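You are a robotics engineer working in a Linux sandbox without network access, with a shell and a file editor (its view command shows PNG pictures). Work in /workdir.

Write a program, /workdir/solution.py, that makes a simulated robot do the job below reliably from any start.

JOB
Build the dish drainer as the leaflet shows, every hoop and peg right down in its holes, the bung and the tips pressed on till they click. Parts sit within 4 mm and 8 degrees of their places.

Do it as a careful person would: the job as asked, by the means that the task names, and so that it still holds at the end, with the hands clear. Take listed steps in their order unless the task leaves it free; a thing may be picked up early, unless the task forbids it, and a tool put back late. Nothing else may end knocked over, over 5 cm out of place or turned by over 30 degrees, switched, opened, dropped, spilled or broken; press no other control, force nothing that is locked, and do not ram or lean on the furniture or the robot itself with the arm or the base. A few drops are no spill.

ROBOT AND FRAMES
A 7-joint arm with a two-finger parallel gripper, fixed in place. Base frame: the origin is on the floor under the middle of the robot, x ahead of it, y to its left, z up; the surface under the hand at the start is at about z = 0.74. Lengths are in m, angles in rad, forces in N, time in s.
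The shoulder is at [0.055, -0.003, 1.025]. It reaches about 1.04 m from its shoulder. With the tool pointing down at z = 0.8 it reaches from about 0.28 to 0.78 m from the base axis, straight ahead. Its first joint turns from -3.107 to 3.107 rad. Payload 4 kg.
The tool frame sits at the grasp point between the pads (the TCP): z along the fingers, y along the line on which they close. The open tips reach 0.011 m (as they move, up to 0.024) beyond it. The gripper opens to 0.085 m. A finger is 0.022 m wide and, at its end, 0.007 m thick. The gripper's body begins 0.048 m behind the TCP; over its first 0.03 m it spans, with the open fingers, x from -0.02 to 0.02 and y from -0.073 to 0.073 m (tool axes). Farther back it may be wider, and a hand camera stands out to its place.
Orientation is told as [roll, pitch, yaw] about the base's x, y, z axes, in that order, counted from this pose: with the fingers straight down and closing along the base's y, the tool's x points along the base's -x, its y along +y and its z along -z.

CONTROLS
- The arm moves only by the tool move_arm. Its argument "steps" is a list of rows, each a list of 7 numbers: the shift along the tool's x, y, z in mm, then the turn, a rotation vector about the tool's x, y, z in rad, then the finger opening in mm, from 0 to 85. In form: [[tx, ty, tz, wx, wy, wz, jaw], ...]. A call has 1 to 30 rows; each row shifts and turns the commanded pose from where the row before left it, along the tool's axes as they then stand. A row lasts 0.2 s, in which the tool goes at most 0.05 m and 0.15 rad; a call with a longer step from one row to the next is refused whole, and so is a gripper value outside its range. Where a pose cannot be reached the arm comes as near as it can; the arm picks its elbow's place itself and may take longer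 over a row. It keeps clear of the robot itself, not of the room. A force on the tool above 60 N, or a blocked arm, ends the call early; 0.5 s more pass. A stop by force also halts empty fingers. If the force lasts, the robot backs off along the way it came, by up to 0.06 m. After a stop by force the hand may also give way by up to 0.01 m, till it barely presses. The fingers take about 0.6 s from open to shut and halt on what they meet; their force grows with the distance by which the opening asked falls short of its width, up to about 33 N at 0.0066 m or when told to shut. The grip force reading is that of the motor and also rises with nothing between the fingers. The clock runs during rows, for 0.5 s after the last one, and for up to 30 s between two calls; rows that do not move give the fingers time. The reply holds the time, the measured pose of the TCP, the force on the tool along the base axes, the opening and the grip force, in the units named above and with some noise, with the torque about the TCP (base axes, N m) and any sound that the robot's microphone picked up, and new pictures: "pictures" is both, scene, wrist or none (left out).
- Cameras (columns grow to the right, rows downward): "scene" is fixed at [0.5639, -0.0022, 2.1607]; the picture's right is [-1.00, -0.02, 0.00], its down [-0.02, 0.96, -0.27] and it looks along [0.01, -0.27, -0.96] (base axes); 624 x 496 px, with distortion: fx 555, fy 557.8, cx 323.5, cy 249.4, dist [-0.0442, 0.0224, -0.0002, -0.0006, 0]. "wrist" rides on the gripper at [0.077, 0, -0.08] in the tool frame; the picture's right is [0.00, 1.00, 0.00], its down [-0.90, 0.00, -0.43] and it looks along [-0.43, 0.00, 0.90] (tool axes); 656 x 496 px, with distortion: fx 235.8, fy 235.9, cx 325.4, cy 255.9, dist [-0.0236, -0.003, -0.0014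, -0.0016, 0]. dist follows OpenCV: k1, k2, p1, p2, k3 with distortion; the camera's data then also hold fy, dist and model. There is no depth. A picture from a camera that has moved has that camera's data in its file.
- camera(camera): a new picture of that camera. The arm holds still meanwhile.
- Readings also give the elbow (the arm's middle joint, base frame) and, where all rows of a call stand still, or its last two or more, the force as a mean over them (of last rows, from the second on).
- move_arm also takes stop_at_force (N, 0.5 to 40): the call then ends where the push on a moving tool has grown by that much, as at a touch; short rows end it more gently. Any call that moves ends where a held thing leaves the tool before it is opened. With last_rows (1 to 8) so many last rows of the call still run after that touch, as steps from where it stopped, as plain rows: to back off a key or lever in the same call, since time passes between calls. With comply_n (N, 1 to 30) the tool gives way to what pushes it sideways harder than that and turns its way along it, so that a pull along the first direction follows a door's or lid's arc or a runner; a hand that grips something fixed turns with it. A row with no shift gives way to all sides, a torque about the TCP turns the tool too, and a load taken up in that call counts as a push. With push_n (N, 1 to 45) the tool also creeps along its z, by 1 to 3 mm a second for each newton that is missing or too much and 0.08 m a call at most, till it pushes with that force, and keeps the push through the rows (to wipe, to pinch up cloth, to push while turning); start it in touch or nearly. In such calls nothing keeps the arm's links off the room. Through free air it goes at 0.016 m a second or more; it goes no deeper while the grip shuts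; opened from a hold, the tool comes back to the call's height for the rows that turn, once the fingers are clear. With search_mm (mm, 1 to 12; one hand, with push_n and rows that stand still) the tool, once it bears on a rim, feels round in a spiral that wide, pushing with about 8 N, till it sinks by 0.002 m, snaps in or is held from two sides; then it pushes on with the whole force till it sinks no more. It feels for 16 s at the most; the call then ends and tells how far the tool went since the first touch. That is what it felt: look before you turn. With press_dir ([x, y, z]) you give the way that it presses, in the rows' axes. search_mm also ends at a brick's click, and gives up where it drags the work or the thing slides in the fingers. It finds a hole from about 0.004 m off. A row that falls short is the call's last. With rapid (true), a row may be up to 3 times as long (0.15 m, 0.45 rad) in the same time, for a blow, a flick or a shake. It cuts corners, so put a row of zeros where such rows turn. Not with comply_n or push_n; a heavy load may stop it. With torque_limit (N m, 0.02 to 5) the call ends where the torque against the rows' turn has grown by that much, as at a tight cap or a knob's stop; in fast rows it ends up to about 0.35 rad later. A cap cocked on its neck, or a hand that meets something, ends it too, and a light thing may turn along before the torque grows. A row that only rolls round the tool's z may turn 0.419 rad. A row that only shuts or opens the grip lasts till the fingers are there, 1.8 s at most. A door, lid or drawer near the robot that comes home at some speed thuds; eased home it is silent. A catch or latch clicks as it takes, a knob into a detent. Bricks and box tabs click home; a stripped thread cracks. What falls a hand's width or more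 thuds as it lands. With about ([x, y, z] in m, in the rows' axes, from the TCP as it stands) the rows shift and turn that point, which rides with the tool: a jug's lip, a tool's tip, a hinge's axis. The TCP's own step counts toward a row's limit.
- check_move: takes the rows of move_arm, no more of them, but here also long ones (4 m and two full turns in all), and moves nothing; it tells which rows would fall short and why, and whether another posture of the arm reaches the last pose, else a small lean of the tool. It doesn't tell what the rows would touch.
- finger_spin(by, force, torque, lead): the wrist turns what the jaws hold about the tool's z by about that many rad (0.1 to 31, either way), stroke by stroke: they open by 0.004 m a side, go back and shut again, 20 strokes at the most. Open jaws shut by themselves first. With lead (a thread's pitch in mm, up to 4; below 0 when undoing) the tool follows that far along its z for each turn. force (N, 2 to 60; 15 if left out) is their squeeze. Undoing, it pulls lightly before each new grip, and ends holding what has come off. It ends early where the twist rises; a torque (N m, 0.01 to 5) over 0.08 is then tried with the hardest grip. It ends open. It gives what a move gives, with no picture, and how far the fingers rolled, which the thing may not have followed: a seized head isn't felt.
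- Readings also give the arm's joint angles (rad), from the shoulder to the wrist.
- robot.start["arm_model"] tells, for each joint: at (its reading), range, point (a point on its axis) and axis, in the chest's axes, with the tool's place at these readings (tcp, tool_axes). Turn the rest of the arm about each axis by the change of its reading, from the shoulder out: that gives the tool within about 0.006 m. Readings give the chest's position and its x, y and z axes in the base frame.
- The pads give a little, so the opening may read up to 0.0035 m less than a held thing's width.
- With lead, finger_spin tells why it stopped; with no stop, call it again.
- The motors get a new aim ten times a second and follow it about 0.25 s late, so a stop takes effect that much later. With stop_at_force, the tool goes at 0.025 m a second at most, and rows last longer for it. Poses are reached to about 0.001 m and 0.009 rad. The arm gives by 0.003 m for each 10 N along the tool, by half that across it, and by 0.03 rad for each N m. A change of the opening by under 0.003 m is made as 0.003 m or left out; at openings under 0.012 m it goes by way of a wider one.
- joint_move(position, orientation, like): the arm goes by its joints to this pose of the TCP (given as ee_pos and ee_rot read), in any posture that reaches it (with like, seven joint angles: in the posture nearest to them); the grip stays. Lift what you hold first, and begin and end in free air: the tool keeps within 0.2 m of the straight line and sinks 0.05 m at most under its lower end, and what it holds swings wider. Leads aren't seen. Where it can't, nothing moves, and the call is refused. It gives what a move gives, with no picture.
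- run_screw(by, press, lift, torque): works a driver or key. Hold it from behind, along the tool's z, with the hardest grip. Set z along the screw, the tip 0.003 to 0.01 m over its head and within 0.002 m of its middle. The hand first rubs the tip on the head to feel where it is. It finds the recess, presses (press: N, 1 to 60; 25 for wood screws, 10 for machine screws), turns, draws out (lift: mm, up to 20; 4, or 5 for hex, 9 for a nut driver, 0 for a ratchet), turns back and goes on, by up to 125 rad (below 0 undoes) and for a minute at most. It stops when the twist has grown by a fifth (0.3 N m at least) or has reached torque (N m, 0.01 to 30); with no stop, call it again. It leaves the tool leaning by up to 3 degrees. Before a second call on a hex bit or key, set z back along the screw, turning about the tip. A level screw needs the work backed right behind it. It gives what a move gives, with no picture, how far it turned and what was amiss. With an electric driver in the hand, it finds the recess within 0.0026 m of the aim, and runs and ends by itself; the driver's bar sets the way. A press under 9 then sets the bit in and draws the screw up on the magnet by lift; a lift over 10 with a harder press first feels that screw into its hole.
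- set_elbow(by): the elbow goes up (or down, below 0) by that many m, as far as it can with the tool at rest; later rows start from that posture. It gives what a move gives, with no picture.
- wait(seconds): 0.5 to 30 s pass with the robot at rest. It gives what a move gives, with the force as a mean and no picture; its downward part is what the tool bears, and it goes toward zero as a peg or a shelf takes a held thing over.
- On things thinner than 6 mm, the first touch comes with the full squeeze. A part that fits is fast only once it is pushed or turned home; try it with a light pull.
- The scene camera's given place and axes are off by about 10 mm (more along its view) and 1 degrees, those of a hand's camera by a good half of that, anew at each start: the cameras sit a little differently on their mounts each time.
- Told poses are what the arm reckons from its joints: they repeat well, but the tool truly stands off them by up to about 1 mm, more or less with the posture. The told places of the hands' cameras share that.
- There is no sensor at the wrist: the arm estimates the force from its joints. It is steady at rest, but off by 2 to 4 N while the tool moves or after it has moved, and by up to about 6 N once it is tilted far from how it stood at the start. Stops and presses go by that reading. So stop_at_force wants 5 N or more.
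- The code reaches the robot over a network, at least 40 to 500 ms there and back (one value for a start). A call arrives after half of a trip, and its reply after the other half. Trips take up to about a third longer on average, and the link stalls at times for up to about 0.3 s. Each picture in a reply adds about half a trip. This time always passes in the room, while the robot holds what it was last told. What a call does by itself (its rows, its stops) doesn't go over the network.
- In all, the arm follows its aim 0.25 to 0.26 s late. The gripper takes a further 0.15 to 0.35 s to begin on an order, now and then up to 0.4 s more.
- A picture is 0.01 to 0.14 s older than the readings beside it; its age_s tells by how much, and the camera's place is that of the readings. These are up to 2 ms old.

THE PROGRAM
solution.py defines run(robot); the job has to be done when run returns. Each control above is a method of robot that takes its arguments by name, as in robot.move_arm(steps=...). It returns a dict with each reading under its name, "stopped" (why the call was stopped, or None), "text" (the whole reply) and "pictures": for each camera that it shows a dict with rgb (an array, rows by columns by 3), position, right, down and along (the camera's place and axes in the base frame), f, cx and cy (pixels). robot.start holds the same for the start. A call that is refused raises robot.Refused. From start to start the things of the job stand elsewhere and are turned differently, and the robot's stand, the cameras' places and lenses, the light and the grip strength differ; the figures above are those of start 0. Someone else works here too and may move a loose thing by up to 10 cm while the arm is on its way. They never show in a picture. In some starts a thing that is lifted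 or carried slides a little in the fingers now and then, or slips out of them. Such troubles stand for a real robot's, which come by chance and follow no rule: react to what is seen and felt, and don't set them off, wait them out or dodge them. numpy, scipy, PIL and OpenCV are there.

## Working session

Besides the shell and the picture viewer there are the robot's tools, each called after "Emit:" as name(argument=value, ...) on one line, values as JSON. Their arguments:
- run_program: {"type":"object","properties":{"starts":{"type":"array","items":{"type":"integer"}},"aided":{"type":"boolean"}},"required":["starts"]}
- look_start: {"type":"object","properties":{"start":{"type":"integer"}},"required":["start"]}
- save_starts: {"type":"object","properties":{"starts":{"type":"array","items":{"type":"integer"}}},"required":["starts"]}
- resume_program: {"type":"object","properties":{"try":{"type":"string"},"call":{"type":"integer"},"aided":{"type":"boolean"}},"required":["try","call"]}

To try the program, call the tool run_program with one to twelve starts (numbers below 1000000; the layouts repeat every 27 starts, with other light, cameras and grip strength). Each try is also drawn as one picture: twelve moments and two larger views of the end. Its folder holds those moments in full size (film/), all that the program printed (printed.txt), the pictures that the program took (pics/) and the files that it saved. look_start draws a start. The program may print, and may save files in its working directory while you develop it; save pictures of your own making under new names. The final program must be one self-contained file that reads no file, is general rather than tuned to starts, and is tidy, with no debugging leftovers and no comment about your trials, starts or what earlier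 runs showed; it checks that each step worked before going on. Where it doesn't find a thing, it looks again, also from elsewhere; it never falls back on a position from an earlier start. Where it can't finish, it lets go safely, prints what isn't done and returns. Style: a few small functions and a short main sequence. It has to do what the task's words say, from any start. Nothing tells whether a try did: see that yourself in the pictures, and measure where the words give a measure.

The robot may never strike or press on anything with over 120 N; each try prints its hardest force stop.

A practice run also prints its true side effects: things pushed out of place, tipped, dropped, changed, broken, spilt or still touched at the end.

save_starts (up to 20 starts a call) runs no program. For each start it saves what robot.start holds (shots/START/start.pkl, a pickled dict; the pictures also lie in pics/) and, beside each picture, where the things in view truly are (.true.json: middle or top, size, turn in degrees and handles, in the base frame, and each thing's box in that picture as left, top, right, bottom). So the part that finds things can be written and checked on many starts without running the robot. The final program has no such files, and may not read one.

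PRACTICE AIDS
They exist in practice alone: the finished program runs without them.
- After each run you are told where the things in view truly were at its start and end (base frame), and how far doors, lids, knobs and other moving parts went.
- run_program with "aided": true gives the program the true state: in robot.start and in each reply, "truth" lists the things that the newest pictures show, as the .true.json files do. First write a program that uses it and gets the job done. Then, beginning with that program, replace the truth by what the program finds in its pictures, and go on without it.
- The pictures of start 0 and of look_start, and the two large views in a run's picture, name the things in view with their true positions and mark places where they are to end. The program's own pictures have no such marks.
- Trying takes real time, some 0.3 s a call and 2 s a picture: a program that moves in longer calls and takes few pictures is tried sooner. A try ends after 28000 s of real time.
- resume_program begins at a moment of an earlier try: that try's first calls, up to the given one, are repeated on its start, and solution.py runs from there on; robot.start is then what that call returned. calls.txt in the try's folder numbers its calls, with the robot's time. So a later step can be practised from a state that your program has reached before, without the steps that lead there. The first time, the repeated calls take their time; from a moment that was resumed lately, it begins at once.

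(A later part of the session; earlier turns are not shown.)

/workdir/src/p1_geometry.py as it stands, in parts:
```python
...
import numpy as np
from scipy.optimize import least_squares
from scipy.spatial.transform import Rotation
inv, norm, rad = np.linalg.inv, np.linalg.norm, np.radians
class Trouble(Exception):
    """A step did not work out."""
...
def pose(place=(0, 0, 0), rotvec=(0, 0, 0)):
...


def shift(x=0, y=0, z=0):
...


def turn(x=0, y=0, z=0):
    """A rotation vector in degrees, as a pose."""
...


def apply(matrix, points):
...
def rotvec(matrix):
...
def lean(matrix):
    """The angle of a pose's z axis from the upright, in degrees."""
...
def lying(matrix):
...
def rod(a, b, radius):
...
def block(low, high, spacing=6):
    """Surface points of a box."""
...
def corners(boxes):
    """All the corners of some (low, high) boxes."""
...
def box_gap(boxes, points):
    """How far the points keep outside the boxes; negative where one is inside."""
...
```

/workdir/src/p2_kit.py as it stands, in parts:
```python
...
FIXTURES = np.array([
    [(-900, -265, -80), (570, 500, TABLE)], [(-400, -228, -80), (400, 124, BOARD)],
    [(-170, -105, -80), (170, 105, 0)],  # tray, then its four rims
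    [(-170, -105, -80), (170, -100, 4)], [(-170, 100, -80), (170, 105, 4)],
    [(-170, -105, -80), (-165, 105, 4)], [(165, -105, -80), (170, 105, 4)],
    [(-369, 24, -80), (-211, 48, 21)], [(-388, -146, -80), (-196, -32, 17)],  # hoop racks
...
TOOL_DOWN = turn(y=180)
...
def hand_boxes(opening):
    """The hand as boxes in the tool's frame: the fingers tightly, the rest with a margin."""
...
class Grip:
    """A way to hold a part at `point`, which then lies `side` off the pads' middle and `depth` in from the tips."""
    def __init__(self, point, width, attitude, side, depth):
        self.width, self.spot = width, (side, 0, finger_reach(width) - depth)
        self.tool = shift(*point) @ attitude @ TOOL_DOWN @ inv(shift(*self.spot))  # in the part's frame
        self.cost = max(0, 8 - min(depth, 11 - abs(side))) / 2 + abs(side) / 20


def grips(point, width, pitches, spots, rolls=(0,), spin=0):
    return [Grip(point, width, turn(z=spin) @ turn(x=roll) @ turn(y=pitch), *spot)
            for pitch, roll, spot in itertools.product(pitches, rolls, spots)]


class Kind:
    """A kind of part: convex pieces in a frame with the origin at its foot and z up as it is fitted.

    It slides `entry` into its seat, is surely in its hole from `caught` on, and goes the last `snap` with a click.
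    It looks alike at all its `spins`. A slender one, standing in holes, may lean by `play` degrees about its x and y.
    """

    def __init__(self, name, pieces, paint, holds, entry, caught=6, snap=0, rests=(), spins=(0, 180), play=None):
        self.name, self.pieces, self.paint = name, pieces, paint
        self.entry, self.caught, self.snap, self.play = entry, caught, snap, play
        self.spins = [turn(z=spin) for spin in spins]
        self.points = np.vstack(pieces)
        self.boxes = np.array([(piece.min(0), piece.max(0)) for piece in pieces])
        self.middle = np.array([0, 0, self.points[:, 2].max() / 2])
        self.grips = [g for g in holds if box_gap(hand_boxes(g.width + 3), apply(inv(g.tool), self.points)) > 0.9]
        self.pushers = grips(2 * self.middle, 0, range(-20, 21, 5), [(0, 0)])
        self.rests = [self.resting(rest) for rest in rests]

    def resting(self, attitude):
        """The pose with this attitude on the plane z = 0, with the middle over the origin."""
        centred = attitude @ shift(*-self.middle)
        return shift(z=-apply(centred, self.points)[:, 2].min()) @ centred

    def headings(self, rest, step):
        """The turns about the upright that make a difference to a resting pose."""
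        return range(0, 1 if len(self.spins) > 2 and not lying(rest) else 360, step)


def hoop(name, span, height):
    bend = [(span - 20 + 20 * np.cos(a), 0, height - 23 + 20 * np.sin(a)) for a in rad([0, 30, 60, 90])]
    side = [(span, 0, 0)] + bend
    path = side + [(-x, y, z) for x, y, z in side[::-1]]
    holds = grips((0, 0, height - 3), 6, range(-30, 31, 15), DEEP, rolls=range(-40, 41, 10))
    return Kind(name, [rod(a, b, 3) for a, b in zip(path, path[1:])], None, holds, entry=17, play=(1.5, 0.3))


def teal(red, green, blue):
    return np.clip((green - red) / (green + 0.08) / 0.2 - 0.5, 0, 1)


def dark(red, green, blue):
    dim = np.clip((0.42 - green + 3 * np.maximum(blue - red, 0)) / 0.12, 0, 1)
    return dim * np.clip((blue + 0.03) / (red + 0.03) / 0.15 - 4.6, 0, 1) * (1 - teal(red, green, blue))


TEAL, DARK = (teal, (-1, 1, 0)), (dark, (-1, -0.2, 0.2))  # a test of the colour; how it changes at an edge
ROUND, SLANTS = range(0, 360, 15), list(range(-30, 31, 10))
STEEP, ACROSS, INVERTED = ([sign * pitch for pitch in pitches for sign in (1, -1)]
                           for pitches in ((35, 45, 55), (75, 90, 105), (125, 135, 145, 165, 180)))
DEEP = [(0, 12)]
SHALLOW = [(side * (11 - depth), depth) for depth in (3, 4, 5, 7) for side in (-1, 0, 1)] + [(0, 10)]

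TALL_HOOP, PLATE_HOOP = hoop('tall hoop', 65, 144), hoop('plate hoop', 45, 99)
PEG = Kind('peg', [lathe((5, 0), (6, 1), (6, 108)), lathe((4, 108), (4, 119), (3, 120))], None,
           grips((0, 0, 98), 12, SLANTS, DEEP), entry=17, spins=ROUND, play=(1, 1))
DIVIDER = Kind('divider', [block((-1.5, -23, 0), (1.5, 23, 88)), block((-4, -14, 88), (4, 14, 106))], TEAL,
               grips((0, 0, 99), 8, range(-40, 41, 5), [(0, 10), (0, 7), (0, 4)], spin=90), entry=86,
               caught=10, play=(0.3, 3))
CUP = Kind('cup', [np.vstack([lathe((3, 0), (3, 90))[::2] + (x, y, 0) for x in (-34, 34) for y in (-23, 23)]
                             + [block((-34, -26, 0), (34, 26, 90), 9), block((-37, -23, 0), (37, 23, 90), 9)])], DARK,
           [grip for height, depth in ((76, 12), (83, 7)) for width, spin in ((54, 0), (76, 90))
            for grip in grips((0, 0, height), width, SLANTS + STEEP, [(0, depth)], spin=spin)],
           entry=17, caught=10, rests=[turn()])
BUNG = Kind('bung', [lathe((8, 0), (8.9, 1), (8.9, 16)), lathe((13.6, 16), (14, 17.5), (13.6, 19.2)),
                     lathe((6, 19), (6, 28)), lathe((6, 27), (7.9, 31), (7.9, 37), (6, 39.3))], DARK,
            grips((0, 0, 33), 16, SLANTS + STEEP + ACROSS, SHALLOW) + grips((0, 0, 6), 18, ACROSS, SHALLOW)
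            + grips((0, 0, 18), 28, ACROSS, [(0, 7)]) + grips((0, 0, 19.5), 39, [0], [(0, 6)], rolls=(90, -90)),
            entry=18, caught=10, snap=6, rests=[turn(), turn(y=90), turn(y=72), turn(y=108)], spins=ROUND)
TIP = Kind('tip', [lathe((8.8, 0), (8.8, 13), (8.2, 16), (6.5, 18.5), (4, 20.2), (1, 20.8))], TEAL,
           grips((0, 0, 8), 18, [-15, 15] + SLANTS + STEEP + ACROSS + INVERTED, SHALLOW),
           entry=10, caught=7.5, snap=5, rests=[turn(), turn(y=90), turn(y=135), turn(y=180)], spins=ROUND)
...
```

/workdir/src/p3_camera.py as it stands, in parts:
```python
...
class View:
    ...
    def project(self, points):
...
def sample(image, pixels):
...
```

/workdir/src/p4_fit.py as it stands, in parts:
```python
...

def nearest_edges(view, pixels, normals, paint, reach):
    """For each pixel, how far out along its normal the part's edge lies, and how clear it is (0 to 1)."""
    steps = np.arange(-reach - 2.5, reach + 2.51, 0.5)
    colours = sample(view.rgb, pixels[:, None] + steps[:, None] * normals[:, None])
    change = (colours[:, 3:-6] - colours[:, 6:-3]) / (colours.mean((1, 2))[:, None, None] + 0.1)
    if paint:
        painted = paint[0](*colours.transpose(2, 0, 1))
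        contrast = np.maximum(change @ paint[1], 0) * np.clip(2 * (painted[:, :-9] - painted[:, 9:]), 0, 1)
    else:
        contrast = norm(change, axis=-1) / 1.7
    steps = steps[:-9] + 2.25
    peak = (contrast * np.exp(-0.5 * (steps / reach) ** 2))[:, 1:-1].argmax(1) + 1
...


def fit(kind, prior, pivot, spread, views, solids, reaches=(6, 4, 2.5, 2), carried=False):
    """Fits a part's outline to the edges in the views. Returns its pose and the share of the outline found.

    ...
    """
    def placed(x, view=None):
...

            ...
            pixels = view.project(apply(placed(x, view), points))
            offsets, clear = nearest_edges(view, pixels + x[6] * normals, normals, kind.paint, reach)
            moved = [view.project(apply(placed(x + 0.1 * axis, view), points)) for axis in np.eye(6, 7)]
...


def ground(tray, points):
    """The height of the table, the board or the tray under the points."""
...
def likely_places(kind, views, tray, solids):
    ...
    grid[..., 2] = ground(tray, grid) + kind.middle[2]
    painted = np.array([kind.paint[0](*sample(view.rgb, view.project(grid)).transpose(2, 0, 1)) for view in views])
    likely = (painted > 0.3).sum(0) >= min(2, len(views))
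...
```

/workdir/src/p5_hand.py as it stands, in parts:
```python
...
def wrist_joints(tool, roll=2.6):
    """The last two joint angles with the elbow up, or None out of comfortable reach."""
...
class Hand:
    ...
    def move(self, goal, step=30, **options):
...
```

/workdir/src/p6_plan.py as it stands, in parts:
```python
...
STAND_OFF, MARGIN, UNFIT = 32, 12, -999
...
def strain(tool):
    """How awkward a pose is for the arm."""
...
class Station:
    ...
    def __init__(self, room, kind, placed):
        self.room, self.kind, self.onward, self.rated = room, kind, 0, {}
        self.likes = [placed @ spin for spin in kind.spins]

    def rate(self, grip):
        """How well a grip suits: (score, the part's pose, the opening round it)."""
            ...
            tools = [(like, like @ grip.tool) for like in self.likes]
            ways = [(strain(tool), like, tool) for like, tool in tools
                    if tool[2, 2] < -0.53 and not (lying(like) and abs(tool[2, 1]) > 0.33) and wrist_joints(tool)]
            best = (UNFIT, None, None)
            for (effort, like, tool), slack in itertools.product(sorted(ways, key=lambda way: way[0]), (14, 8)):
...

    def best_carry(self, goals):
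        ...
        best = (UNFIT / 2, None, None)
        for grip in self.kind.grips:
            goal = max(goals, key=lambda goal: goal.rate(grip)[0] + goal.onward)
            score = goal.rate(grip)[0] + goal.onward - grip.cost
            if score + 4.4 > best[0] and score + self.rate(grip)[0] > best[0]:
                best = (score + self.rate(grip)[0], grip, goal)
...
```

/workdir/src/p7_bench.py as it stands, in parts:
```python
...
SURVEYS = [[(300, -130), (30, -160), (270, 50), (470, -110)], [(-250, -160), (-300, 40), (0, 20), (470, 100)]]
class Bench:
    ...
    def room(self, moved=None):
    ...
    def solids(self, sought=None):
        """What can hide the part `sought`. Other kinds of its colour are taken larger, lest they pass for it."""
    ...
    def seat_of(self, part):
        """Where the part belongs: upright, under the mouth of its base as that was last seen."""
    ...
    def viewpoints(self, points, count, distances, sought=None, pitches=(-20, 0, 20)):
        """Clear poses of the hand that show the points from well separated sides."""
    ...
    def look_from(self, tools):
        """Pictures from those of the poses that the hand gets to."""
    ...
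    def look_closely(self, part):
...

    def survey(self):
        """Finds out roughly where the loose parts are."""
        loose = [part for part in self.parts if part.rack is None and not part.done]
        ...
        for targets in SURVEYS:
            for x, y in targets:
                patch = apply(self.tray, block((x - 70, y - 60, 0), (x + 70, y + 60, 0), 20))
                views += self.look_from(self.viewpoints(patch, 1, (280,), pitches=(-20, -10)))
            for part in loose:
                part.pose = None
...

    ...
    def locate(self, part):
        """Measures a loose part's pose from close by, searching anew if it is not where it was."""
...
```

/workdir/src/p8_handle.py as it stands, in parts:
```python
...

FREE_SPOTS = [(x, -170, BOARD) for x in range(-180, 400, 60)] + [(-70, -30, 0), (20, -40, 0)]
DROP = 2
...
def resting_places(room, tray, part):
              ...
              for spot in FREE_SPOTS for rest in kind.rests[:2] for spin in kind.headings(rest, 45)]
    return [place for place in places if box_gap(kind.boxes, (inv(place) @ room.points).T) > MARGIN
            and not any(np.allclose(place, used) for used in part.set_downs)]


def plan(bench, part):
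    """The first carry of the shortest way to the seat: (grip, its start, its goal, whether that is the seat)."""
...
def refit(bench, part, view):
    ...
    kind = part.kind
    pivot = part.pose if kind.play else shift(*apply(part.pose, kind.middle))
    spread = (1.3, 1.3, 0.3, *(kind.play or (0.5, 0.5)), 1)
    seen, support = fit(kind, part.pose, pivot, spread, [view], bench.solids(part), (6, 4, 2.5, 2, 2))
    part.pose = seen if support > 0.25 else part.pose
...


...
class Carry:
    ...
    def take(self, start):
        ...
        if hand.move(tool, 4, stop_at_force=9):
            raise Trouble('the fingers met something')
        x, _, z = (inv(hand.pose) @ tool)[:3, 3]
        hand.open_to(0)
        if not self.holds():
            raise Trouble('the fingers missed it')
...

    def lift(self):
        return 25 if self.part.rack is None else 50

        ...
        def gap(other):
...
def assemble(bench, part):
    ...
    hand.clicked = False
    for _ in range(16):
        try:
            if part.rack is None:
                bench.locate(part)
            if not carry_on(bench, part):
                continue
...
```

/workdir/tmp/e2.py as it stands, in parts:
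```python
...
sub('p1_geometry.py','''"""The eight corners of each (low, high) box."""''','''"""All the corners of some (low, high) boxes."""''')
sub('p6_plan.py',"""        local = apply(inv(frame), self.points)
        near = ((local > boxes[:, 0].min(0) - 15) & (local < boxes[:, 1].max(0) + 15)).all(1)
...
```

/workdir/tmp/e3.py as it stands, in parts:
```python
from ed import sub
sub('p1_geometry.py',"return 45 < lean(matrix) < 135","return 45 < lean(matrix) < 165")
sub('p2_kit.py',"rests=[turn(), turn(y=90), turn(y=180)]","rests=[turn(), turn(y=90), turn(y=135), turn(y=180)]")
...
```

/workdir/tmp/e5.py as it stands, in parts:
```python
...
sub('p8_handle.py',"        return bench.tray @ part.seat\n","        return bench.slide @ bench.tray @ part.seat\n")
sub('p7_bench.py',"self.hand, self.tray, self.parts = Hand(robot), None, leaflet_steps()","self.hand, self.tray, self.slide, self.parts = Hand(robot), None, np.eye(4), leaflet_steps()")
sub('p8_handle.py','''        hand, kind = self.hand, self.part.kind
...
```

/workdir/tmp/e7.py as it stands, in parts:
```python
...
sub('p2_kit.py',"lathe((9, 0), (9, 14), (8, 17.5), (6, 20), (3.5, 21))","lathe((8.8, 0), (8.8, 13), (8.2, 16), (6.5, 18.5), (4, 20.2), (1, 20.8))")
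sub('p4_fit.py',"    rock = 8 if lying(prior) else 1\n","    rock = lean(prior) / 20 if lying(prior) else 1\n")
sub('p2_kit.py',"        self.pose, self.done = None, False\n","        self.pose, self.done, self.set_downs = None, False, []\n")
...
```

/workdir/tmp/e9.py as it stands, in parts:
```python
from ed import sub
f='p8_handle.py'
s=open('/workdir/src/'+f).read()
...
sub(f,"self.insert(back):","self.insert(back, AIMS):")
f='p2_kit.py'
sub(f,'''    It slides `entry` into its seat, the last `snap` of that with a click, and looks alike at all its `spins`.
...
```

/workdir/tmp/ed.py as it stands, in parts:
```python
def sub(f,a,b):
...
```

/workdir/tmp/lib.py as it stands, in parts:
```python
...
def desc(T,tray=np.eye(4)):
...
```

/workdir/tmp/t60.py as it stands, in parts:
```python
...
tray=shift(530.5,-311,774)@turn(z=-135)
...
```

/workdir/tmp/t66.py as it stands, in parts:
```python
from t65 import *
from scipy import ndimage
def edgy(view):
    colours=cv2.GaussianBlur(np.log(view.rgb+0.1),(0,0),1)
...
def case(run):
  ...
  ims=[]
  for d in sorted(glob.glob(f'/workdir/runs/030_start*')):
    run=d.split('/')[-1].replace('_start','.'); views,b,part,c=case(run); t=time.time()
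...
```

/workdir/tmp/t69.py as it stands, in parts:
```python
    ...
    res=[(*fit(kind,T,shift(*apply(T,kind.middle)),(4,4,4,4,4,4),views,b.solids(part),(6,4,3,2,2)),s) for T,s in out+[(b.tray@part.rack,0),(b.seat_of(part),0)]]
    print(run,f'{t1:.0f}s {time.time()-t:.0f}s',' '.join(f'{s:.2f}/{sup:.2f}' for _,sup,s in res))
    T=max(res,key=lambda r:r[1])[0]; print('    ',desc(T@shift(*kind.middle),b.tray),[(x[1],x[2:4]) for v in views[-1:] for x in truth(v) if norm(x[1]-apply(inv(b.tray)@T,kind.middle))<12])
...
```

View /workdir/tmp/a.png

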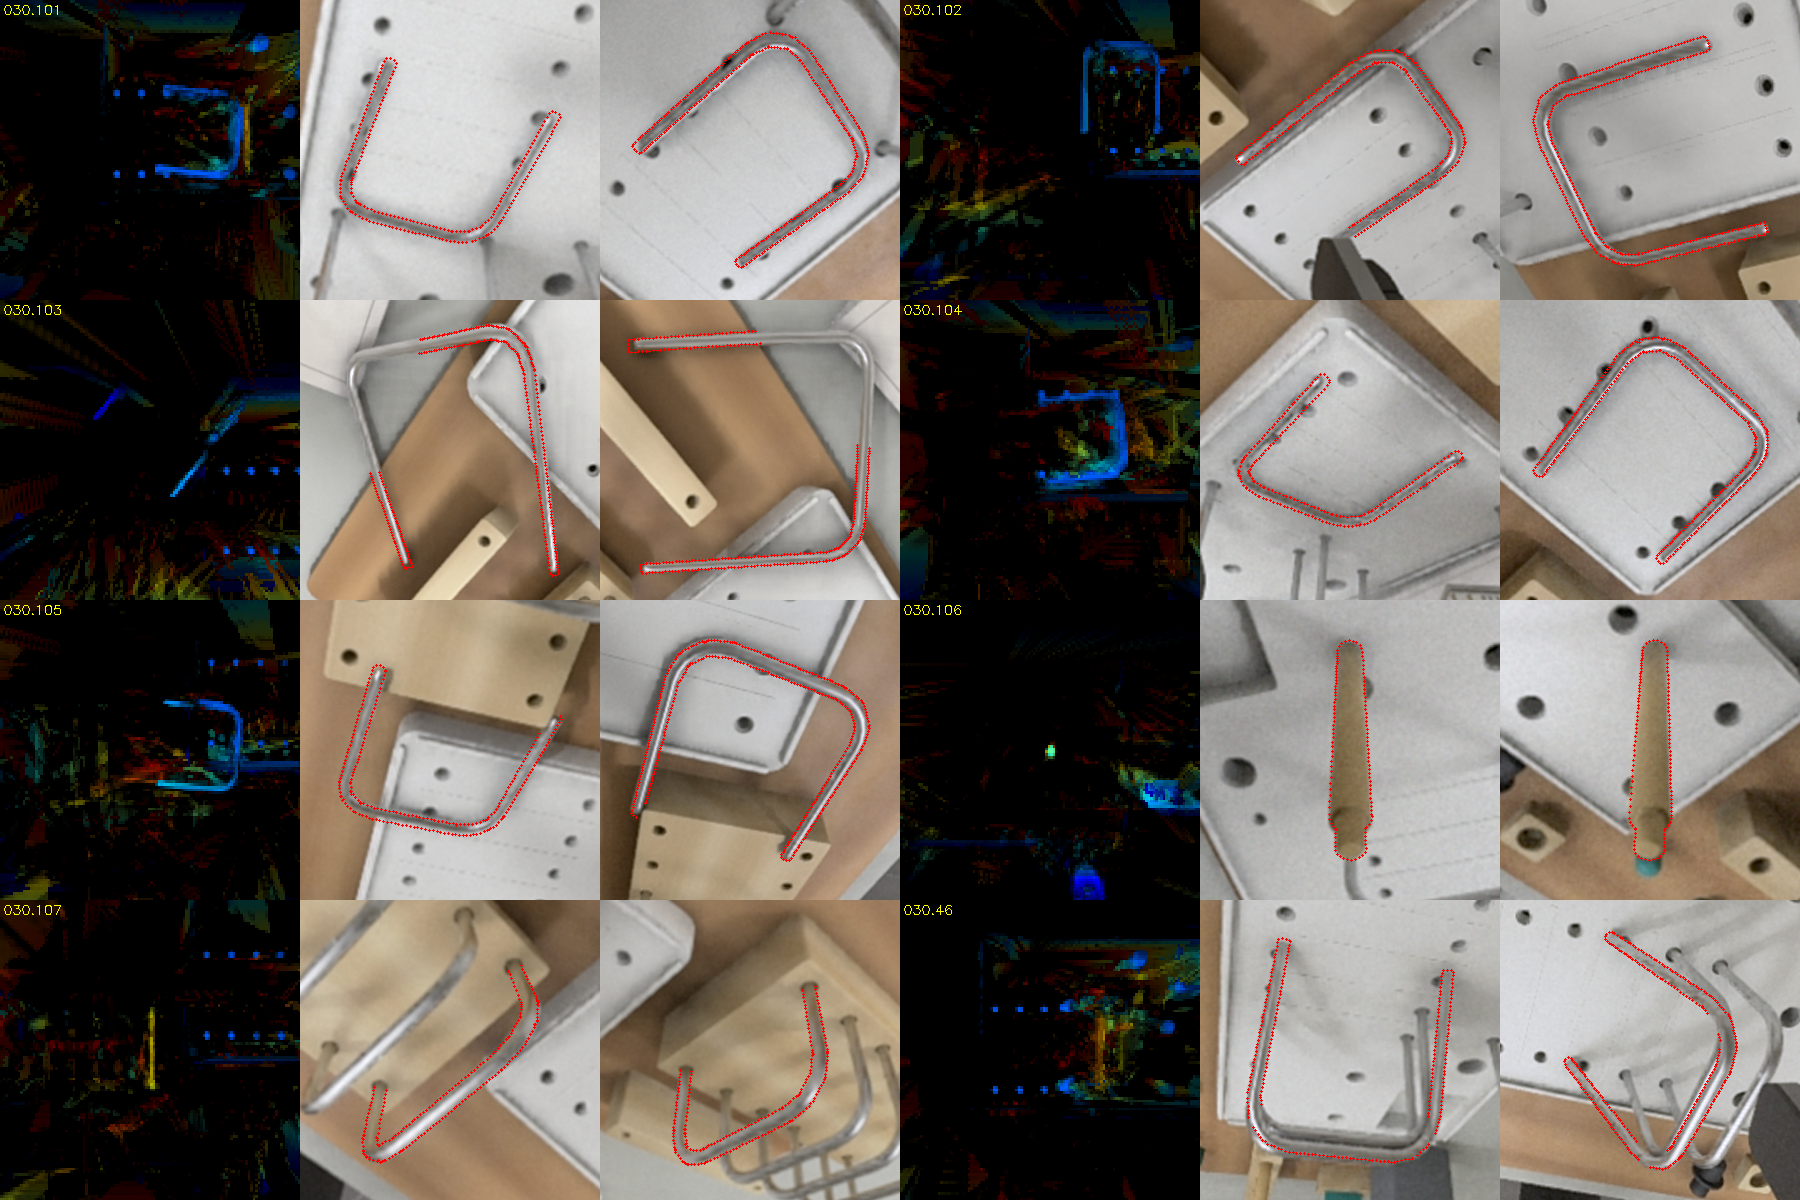

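```bash
cd /workdir/tmp; python3 - <<'E'
from ed import sub
sub('p1_geometry.py',"from scipy.optimize import","from scipy import ndimage\nfrom scipy.optimize import")
# ---- kit
sub('p2_kit.py','''        self.cost = max(0, 8 - min(depth, 11 - abs(side))) / 2 + abs(side) / 20
''','''        self.cost = max(0, 8 - min(depth, 11 - abs(side))) / 2 + abs(side) / 20 + abs(point[0]) / 20
        self.grazes = depth < 2  # the fingertips go down to the ground
''')
sub('p2_kit.py','''def grips(point, width, pitches, spots, rolls=(0,), spin=0):
    return [Grip(point, width, turn(z=spin) @ turn(x=roll) @ turn(y=pitch), *spot)
            for pitch, roll, spot in itertools.product(pitches, rolls, spots)]
''','''def grips(point, width, pitches, spots, rolls=(0,), spins=(0,)):
    return [Grip(point, width, turn(z=spin) @ turn(x=roll) @ turn(y=pitch), *spot)
            for spin, pitch, roll, spot in itertools.product(spins, pitches, rolls, spots)]
''')
sub('p2_kit.py','''    It looks alike at all its `spins`. A slender one, standing in holes, may lean by `play` degrees about its x and y.
    """

    def __init__(self, name, pieces, paint, holds, entry, caught=6, snap=0, rests=(), spins=(0, 180), play=None):
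        self.name, self.pieces, self.paint = name, pieces, paint
''','''    It looks alike at all its `spins`. A slender one, standing in holes, may lean by `play` degrees about its x and y.
    `paint` tests for its colour; `contrast`, if there is one to rely on, is how the colour changes at its edge.
    """

    def __init__(self, name, pieces, looks, holds, entry, rests, caught=6, snap=0, spins=(0, 180), play=None):
        self.name, self.pieces, (self.paint, self.contrast) = name, pieces, looks
''')
sub('p2_kit.py','''    holds = grips((0, 0, height - 3), 6, range(-30, 31, 15), DEEP, rolls=range(-40, 41, 10))
    return Kind(name, [rod(a, b, 3) for a, b in zip(path, path[1:])], None, holds, entry=17, play=(1.5, 0.3))
''','''    holds = grips((0, 0, height - 3), 6, range(-30, 31, 15), DEEP, rolls=range(-40, 41, 10))
    holds += grips((0, 0, height - 3), 6, [0], ENDS, rolls=range(-90, 91, 15))
    for share in (0.62, 0.35):
        holds += grips((span, 0, share * height), 6, STEEP, CORNERS, spins=(75, 90, 105))
        holds += grips((span, 0, share * height), 6, (90, -90), ENDS, spins=(75, 90, 105))
    return Kind(name, [rod(a, b, 3) for a, b in zip(path, path[1:])], CHROME, holds, entry=17, rests=[turn(x=90)],
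                play=(1.5, 0.3))


def thin(planes, size):
    """How far each pixel of a picture stands out from the usual colour round it."""
    rgb = np.dstack(planes)
    usual = cv2.medianBlur(np.clip(rgb * 180, 0, 255).astype(np.uint8), size) / 180
    return np.clip(norm(np.log((rgb + 0.1) / (usual + 0.1)), axis=-1) / 0.12 - 0.5, 0, 1)


def chrome(red, green, blue):
    return thin((red, green, blue), 25) * np.clip(3 - 10 * (red - blue) / (red + 0.05), 0, 1)


def beech(red, green, blue):
    warm = np.clip(10 * (red - blue) / (red + 0.05) - 2, 0, 1)
    return thin((red, green, blue), 41) * warm * np.clip((green / (red + 0.01) - 0.72) / 0.05, 0, 1)
''')
sub('p2_kit.py',"TEAL, DARK = (teal, (-1, 1, 0)), (dark, (-1, -0.2, 0.2))  # a test of the colour; how it changes at an edge",
"CHROME, BEECH, TEAL, DARK = (chrome, None), (beech, None), (teal, (-1, 1, 0)), (dark, (-1, -0.2, 0.2))")
sub('p2_kit.py',"DEEP = [(0, 12)]\n","DEEP, ENDS = [(0, 12)], [(0, 1.5), (0, 4), (0, 7)]\nCORNERS = [(side * (11 - depth), depth) for depth in (1, 3, 6) for side in (-1, 1)]\n")
sub('p2_kit.py',''', None,
           grips((0, 0, 98), 12, SLANTS, DEEP), entry=17, spins=ROUND, play=(1, 1))''',''', BEECH,
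           grips((0, 0, 98), 12, SLANTS, DEEP)
           + [grip for height in (85, 60, 30) for grip in grips((0, 0, height), 12, STEEP + ACROSS, CORNERS + ENDS)],
           entry=17, rests=[turn(x=90)], spins=ROUND, play=(1, 1))''')
sub('p2_kit.py',''' [(0, 10), (0, 7), (0, 4)], spin=90), entry=86,
               caught=10, play=(0.3, 3))''',''' [(0, 10), (0, 7), (0, 4)], spins=[90])
               + [grip for height, width in ((98, 28), (65, 46), (30, 46))
                  for grip in grips((0, 0, height), width, STEEP + ACROSS, CORNERS + ENDS)],
               entry=86, caught=10, rests=[turn(y=88.4)], play=(0.3, 3))''')
sub('p2_kit.py',"[(0, depth)], spin=spin)]","[(0, depth)], spins=[spin])]")
sub('p2_kit.py',"grips((0, 0, 19.5), 39, [0], [(0, 6)], rolls=(90, -90)),","grips((0, 0, 19.5), 39, [0], SHALLOW, rolls=(90, -90)),")
# ---- fit
sub('p4_fit.py',"def nearest_edges(view, pixels, normals, paint, reach):","def nearest_edges(view, pixels, normals, kind, reach):")
sub('p4_fit.py','''    if paint:
        painted = paint[0](*colours.transpose(2, 0, 1))
        contrast = np.maximum(change @ paint[1], 0)''','''    if kind.contrast:
        painted = kind.paint(*colours.transpose(2, 0, 1))
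        contrast = np.maximum(change @ kind.contrast, 0)''')
sub('p4_fit.py',"normals, kind.paint, reach)","normals, kind, reach)")
sub('p4_fit.py',"np.array([kind.paint[0](*sample","np.array([kind.paint(*sample")
open('/workdir/src/p4_fit.py','a').write('''

def stray_paint(view, kind, known):
    """A picture that is 1 where it looks like the kind, -1 where not, and 0 on the known convex things."""
    marks = kind.paint(*cv2.GaussianBlur(view.rgb, (0, 0), 0.8).transpose(2, 0, 1))
    marks = 2 * cv2.GaussianBlur(marks.astype(np.float32), (0, 0), 1) - 1
    for points in known + [apply(view.tool, corners(box[None])) for box in hand_boxes(view.opening)[:10]]:
        hull = cv2.convexHull(view.project(points).astype(np.int32))
        cv2.polylines(cv2.fillConvexPoly(marks, hull, 0), [hull], True, 0, 5)
    return marks


def stray_poses(kind, views, frame, known):
    """The likeliest poses, at any attitude, of a part near the origin of `frame`: random guesses, improved by steps."""
    def merits(turns, places):
        points = (turns @ bones.T).transpose(0, 2, 1) + places[:, None]
        return ndimage.map_coordinates(blurred, (points - grid[0, 0, 0]).T / 3, order=1).mean(0)

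    grid = 3 * np.moveaxis(np.indices((120, 110, 55)), 0, -1) - (180, 165, 33)
    cells = apply(frame, grid).reshape(120, -1, 3)
    field = np.mean([sample(stray_paint(view, kind, known), view.project(cells)) for view in views], 0)
    field = field.clip(1e-4, 1).reshape(grid.shape[:3]).astype(float)
    bones = (kind.points[::11] if kind.contrast else kind.points.reshape(-1, 20, 3).mean(1)[::2]) - kind.middle
    rng, count = np.random.default_rng(0), 60000
    turns = Rotation.from_quat(rng.normal(size=(count, 4))).as_matrix()
    places = rng.choice(grid.reshape(-1, 3), count, p=field.ravel() ** 2 / (field ** 2).sum())
    places = places - np.einsum('nij,nj->ni', turns, rng.choice(bones, count))
    for blur, count in ((3, 2000), (2, 600), (1, 200), (0.6, 60)):
        blurred = ndimage.gaussian_filter(field, blur)
        best = np.argsort(-merits(turns, places))[:count]
        turns, places = turns[best], places[best]
        for _ in range(60):
            turned = Rotation.from_rotvec(rng.normal(0, blur / 30, (count, 3))).as_matrix() @ turns
            moved = places + rng.normal(0, 1.2 * blur, (count, 3))
            better = merits(turned, moved) > merits(turns, places)
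            turns[better], places[better] = turned[better], moved[better]
    poses = []
    for i in np.argsort(-merits(turns, places)):
        placed = frame @ pose(places[i], rotvec(turns[i])) @ shift(*-kind.middle)
        if all(norm((placed - other)[:3, 3]) > 10 or placed[:3, 2] @ other[:3, 2] < 0.97 for other in poses):
            poses.append(placed)
    return poses[:6]


def fit_free(kind, prior, views, tray, solids):
    """Fits a part that may rest at any attitude; a lying one is kept from sinking into the ground."""
    placed, support = fit(kind, prior, shift(*apply(prior, kind.middle)), [4] * 6, views, solids, (6, 4, 3, 2, 2))
    points = apply(placed, kind.points)
    sunk = ground(tray, points) - points[:, 2]
    return shift(z=sunk[sunk < 3].max(initial=0) * lying(placed)) @ placed, support
''')
# ---- plan
sub('p6_plan.py','''            ways = [(strain(tool), like, tool) for like, tool in tools
                    if tool[2, 2] < -0.53 and not (lying(like) and abs(tool[2, 1]) > 0.33) and wrist_joints(tool)]
''','''            ways = [(strain(tool), like, tool) for like, tool in tools
                    if tool[2, 2] < -0.53 and abs(tool[2, 1]) < self.slope and wrist_joints(tool)]
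''')
sub('p6_plan.py','''        self.likes = [placed @ spin for spin in kind.spins]
''','''        self.likes = [placed @ spin for spin in kind.spins]
        self.slope = 0.33 if lying(placed) and kind.paint is not chrome else 1  # of the line on which the jaws close
''')
sub('p6_plan.py','''        for grip in self.kind.grips:
            goal = max(''','''        for grip in self.kind.grips:
            if 8.8 - grip.cost + max(goal.onward for goal in goals) <= best[0]:
                continue
            goal = max(''')
# ---- bench
sub('p7_bench.py','''            for x, y in targets:
                patch = apply(self.tray, block((x - 70, y - 60, 0), (x + 70, y + 60, 0), 20))
                views += self.look_from(self.viewpoints(patch, 1, (280,), pitches=(-20, -10)))
''','''            for x, y in targets:
                views += self.look_from(self.viewpoints(self.patch(x, y), 1, (280,), pitches=(-20, -10)))
''')
sub('p7_bench.py','''    def survey(self):
''','''    def patch(self, x, y):
        return apply(self.tray, block((x - 70, y - 60, 0), (x + 70, y + 60, 0), 20))

    def survey(self):
''')
open('/workdir/src/p7_bench.py','a').write('''
    def match(self, part, guesses, views, least):
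        """Takes the guess that fits the views best for the part's pose, if `least` of its outline is found."""
        fits = [fit_free(part.kind, guess, views, self.tray, self.solids(part)) for guess in guesses]
        placed, support = max(fits, key=lambda found: found[1])
        log('match', part.kind.name, [v.n for v in views], desc(placed), np.round([found[1] for found in fits], 2).tolist())
        part.pose = placed if support > least else part.pose
        return support > least

    def recover(self, part):
        """Finds a part that has left the hand, however it has come to rest."""
        kind, likely = part.kind, [part.pose, self.seat_of(part)]
        known = [apply(other.pose, piece) for other in self.parts if other is not part and other.pose is not None
                 for piece in other.kind.pieces]
        known += [apply(self.tray, corners(np.maximum(rim, (-999, -999, -4))[None])) for rim in FIXTURES[3:7]]
        upended = shift(*kind.middle) @ turn(x=180) @ shift(*-kind.middle)
        last = [(inv(self.tray) @ place)[:2, 3] for place in [self.hand.pose] + likely]
        for x, y in last + SURVEYS[0] + SURVEYS[1]:
            views = self.look_from(self.viewpoints(self.patch(x, y), 6, (230, 280), part))
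            if (self.match(part, likely + stray_poses(kind, views, self.tray @ shift(x, y), known), views, 0.35)
                    and self.match(part, [part.pose, part.pose @ upended], self.look_closely(part), 0.4)):
                return
        raise Trouble('it is not to be seen')
''')
# ---- handle
sub('p8_handle.py',"+ [(-70, -30, 0), (20, -40, 0)]","+ [(-70, -30, 0), (20, -40, 0), (-60, 0, 0), (90, -35, 0)]")
sub('p8_handle.py','''    return [place for place in places if box_gap(kind.boxes, (inv(place) @ room.points).T) > MARGIN
            and not''','''    return [place for place in places if box_gap(kind.boxes, (inv(place) @ room.points).T) > MARGIN
            and (not kind.play or room.gap(place, kind.boxes) > 1) and not''')
sub('p8_handle.py','''    pivot = part.pose if kind.play else shift(*apply(part.pose, kind.middle))
    spread = (1.3, 1.3, 0.3, *(kind.play or (0.5, 0.5)), 1)
''','''    play = lean(part.pose) < 10 and kind.play
    pivot = part.pose if play else shift(*apply(part.pose, kind.middle))
    spread = (1.3, 1.3, 0.3, *(play or (0.5, 0.5)), 1)
''')
sub('p8_handle.py','''            raise Trouble('the fingers met something')
''','''            raise Trouble('the fingers met something')
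        if grip.grazes:
            hand.move(shift(z=-4.5) @ hand.aim, 0.7, stop_at_force=5)
''')
sub('p8_handle.py',"return 25 if self.part.rack is None else 50","return 25 if self.part.rack is None else 50")
sub('p8_handle.py','''    for _ in range(16):
        try:
            if part.rack is None:
                bench.locate(part)
''','''    for attempt in range(16):
        try:
            if part.rack is None:
                bench.locate(part)
            elif attempt:
                bench.recover(part)
''')
E
cat > t70.py <<'E'
import time; t0=time.time()
from t66 import *
print('import',time.time()-t0,[(k.name,len(k.grips)) for k in (BUNG,CUP,DIVIDER,TALL_HOOP,PLATE_HOOP,PEG,TIP)])
def log(*a): pass
for d in sorted(glob.glob(f'/workdir/runs/030_start*')):
    run=d.split('/')[-1].replace('_start','.'); views,b,part,c=case(run); t=time.time(); kind=part.kind
    known = [apply(other.pose, piece) for other in b.parts if other is not part and other.pose is not None for piece in other.kind.pieces]
    known += [apply(b.tray, corners(np.maximum(rim, (-999, -999, -4))[None])) for rim in FIXTURES[3:7]]
    res=[fit_free(kind,T,views,b.tray,b.solids(part)) for T in [b.tray@part.rack,b.seat_of(part)]+stray_poses(kind,views,b.tray@shift(*c[:2]),known)]
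    part.pose=max(res,key=lambda r:r[1])[0]
    print(run,f'{time.time()-t:.0f}s',np.round([r[1] for r in res],2),desc(part.pose@shift(*kind.middle),b.tray))
    for step in range(3):
        t=time.time()
        try: g,here,goal,seats=plan(b,part)
        except Trouble as e: print('    ',e,f'{time.time()-t:.0f}s'); break
        A,B=here.rate(g),goal.rate(g)
        print('    ','seat' if seats else 'stage',np.round(apply(g.tool,g.spot)),np.round(g.spot,1),'cost',round(g.cost,1),'pick',desc(A[1]@g.tool@TOOL_DOWN,b.tray),'| put',desc(B[1]@g.tool@TOOL_DOWN,b.tray),f'{time.time()-t:.0f}s',flush=True)
        if seats: break
        part.pose=shift(z=-DROP)@B[1]
E
sed -i 's/^from t65 import \*/from lib import */' t66.py; python3 t70.py
```

```text
import 1.6177756786346436 [('bung', 243), ('cup', 52), ('divider', 327), ('tall hoop', 308), ('plate hoop', 258), ('peg', 331), ('tip', 403)]
030.101 3s [0.13 0.16 0.61] [-44.1 -28.2   3.2] lean 88.3 dir -6 spin 30.5
     there is no way to grip it 1s
030.102 3s [0.12 0.12 0.59] [-136.    -4.5    6.8] lean 91.9 dir 90 spin -61.7
     there is no way to grip it 1s
030.103 6s [0.16 0.17 0.47 0.29 0.15 0.31 0.15 0.09] [-214.    79.3   -3.3] lean 93.0 dir 48 spin 36.5
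     there is no way to grip it 0s
030.104 3s [0.14 0.2  0.62] [-92.9 -33.4   3.9] lean 89.4 dir 6 spin 23.4
     stage [45.  0. 61.] [ 0.   0.  22.6] cost 5.5 pick [-76.6 -76.   28.2] lean 2.2 dir 113 spin 6.2 | put [ 336.6 -210.2    3.6] lean 0.0 dir 98 spin -45.0 1s
     seat [45.  0. 35.] [-10.    0.   23.1] cost 6.2 pick [ 327.  -200.6    0.4] lean 55.0 dir -45 spin -45.0 | put [-76.4 -75.   30.8] lean 35.0 dir 180 spin -0.0 0s
030.105 3s [0.16 0.29 0.54] [-158.8  -80.6   11.7] lean 95.7 dir -5 spin -55.5
     there is no way to grip it 1s
030.106 2s [0.22 0.2  0.72 0.84 0.83 0.72 0.59 0.71] [86.5 -6.5 60.2] lean 0.1 dir -93 spin -143.8
     seat [ 0.  0. 98.] [ 0.   0.  12.1] cost 0.0 pick [ 86.5  -6.6 110.3] lean 0.1 dir -93 spin -98.8 | put [65.  -5.  93.1] lean 0.0 dir 90 spin -90.0 0s
030.107 4s [0.64 0.13 0.28 0.16 0.63 0.13 0.14 0.17] [-211.2  -90.1   28.8] lean 0.2 dir -105 spin 90.2
     seat [ 0.  0. 96.] [ 0.   0.  12.1] cost 0.0 pick [-211.3  -90.3   87.4] lean 0.2 dir -105 spin -89.8 | put [  5.  -30.   91.1] lean 0.0 dir 90 spin -90.0 0s
030.46 4s [0.17 0.22 0.17 0.2  0.11 0.63 0.14 0.17] [-41.1 -28.9  43.2] lean 28.2 dir 0 spin -92.0
     seat [ 0.  0. 96.] [ 0.   0.  17.1] cost 0.5 pick [-19.7 -28.4 101.3] lean 2.1 dir 149 spin -91.4 | put [-63.5 -30.   93.8] lean 30.0 dir 180 spin -90.0 0s
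```

```bash
cd /workdir; ls; wc -l src/*.py; cat src/dev_cfg.txt; cat tmp/t70.py; cat tmp/t66.py
```

```text
pics
runs
shots
solution.py
src
src_bak_023
src_bak_028
start0
tmp
    6 src/build.py
   71 src/dev_base.py
   29 src/dev_drop.py
    5 src/dev_exp.py
   36 src/dev_run.py
   10 src/dev_survey.py
   91 src/p1_geometry.py
  178 src/p2_kit.py
  129 src/p3_camera.py
  186 src/p4_fit.py
  128 src/p5_hand.py
  112 src/p6_plan.py
  183 src/p7_bench.py
  275 src/p8_handle.py
   22 src/p9_run.py
 1461 total
RESUME=None
SAMPLE=True
SEED=0
def choose(rng):
    i=int(rng.choice([3,4,5,5,6,7,10,11]))
    return {i:rng.uniform(0,1)}, [0,1,2]+([3,5,6,7,8,9] if i>=10 else [])
import time; t0=time.time()
from t66 import *
print('import',time.time()-t0,[(k.name,len(k.grips)) for k in (BUNG,CUP,DIVIDER,TALL_HOOP,PLATE_HOOP,PEG,TIP)])
def log(*a): pass
for d in sorted(glob.glob(f'/workdir/runs/030_start*')):
    run=d.split('/')[-1].replace('_start','.'); views,b,part,c=case(run); t=time.time(); kind=part.kind
    known = [apply(other.pose, piece) for other in b.parts if other is not part and other.pose is not None for piece in other.kind.pieces]
    known += [apply(b.tray, corners(np.maximum(rim, (-999, -999, -4))[None])) for rim in FIXTURES[3:7]]
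    res=[fit_free(kind,T,views,b.tray,b.solids(part)) for T in [b.tray@part.rack,b.seat_of(part)]+stray_poses(kind,views,b.tray@shift(*c[:2]),known)]
    part.pose=max(res,key=lambda r:r[1])[0]
    print(run,f'{time.time()-t:.0f}s',np.round([r[1] for r in res],2),desc(part.pose@shift(*kind.middle),b.tray))
    for step in range(3):
        t=time.time()
        try: g,here,goal,seats=plan(b,part)
        except Trouble as e: print('    ',e,f'{time.time()-t:.0f}s'); break
        A,B=here.rate(g),goal.rate(g)
        print('    ','seat' if seats else 'stage',np.round(apply(g.tool,g.spot)),np.round(g.spot,1),'cost',round(g.cost,1),'pick',desc(A[1]@g.tool@TOOL_DOWN,b.tray),'| put',desc(B[1]@g.tool@TOOL_DOWN,b.tray),f'{time.time()-t:.0f}s',flush=True)
        if seats: break
        part.pose=shift(z=-DROP)@B[1]
from lib import *
from scipy import ndimage
def edgy(view):
    colours=cv2.GaussianBlur(np.log(view.rgb+0.1),(0,0),1)
    e=np.hypot(norm(cv2.Sobel(colours,-1,1,0),axis=-1),norm(cv2.Sobel(colours,-1,0,1),axis=-1))/8
    return np.clip(cv2.GaussianBlur(np.minimum(e,0.07),(0,0),1.5)/0.04-0.4,0,1)
def case(run):
    n=len(glob.glob(rundir(run)+'/v*.pkl')); views=[load(run,k) for k in range(n-5,n+1)]; b=bench_of(views[-1])
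    part=[p for p in b.parts if p.pose is None][0]
    import re
    l=[l for l in open(rundir(run)+'/log.txt') if 'FORCED' in l][0]; c=np.array(re.search(r'\[([^\]]*)\] lean',l)[1].split(),float)
    return views,b,part,c
if __name__=='__main__':
  ims=[]
  for d in sorted(glob.glob(f'/workdir/runs/030_start*')):
    run=d.split('/')[-1].replace('_start','.'); views,b,part,c=case(run); t=time.time()
    g=np.stack(np.meshgrid(c[0]+np.arange(-170,170,2.5),c[1]+np.arange(-150,150,2.5),np.arange(-32,130,2.5),indexing='ij'),-1)
    P=apply(b.tray,g).reshape(g.shape[0],-1,3)
    out=[]
    for f in (lambda v:rods(v,6 if '106' in run else 3.2),edgy):
        ev=np.array([1-sample(1-f(v).astype(np.float32),v.project(P)) for v in views])
        e=np.sort(ev,0)[1].reshape(g.shape[:3])
        idx=np.nonzero(e>0.3); pts=apply(b.tray,g[idx]); keep=np.ones(len(pts),bool)
        from scipy.spatial import cKDTree
        known=np.vstack([b.room(part).points[:3].T,hole_points(b.tray)])
        keep=cKDTree(known).query(pts)[0]>6
        L=g[idx]; keep&=~((L[:,None]>FIXTURES[:,0])&(L[:,None]<FIXTURES[:,1]+1)).all(-1).any(-1)
        m=np.zeros(e.shape); m[tuple(i[keep] for i in idx)]=e[idx][keep]
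        h=m.argmax(2); top=cv2.applyColorMap((h*255/m.shape[2]).astype(np.uint8),cv2.COLORMAP_JET)*m.max(2)[...,None]
        out.append(label(cv2.resize(top.astype(np.uint8).transpose(1,0,2)[::-1],None,fx=3,fy=3,interpolation=0).copy(),f'{run} {keep.sum()}'))
    print(run,time.time()-t); ims+=out
  sheet(ims,4)
```

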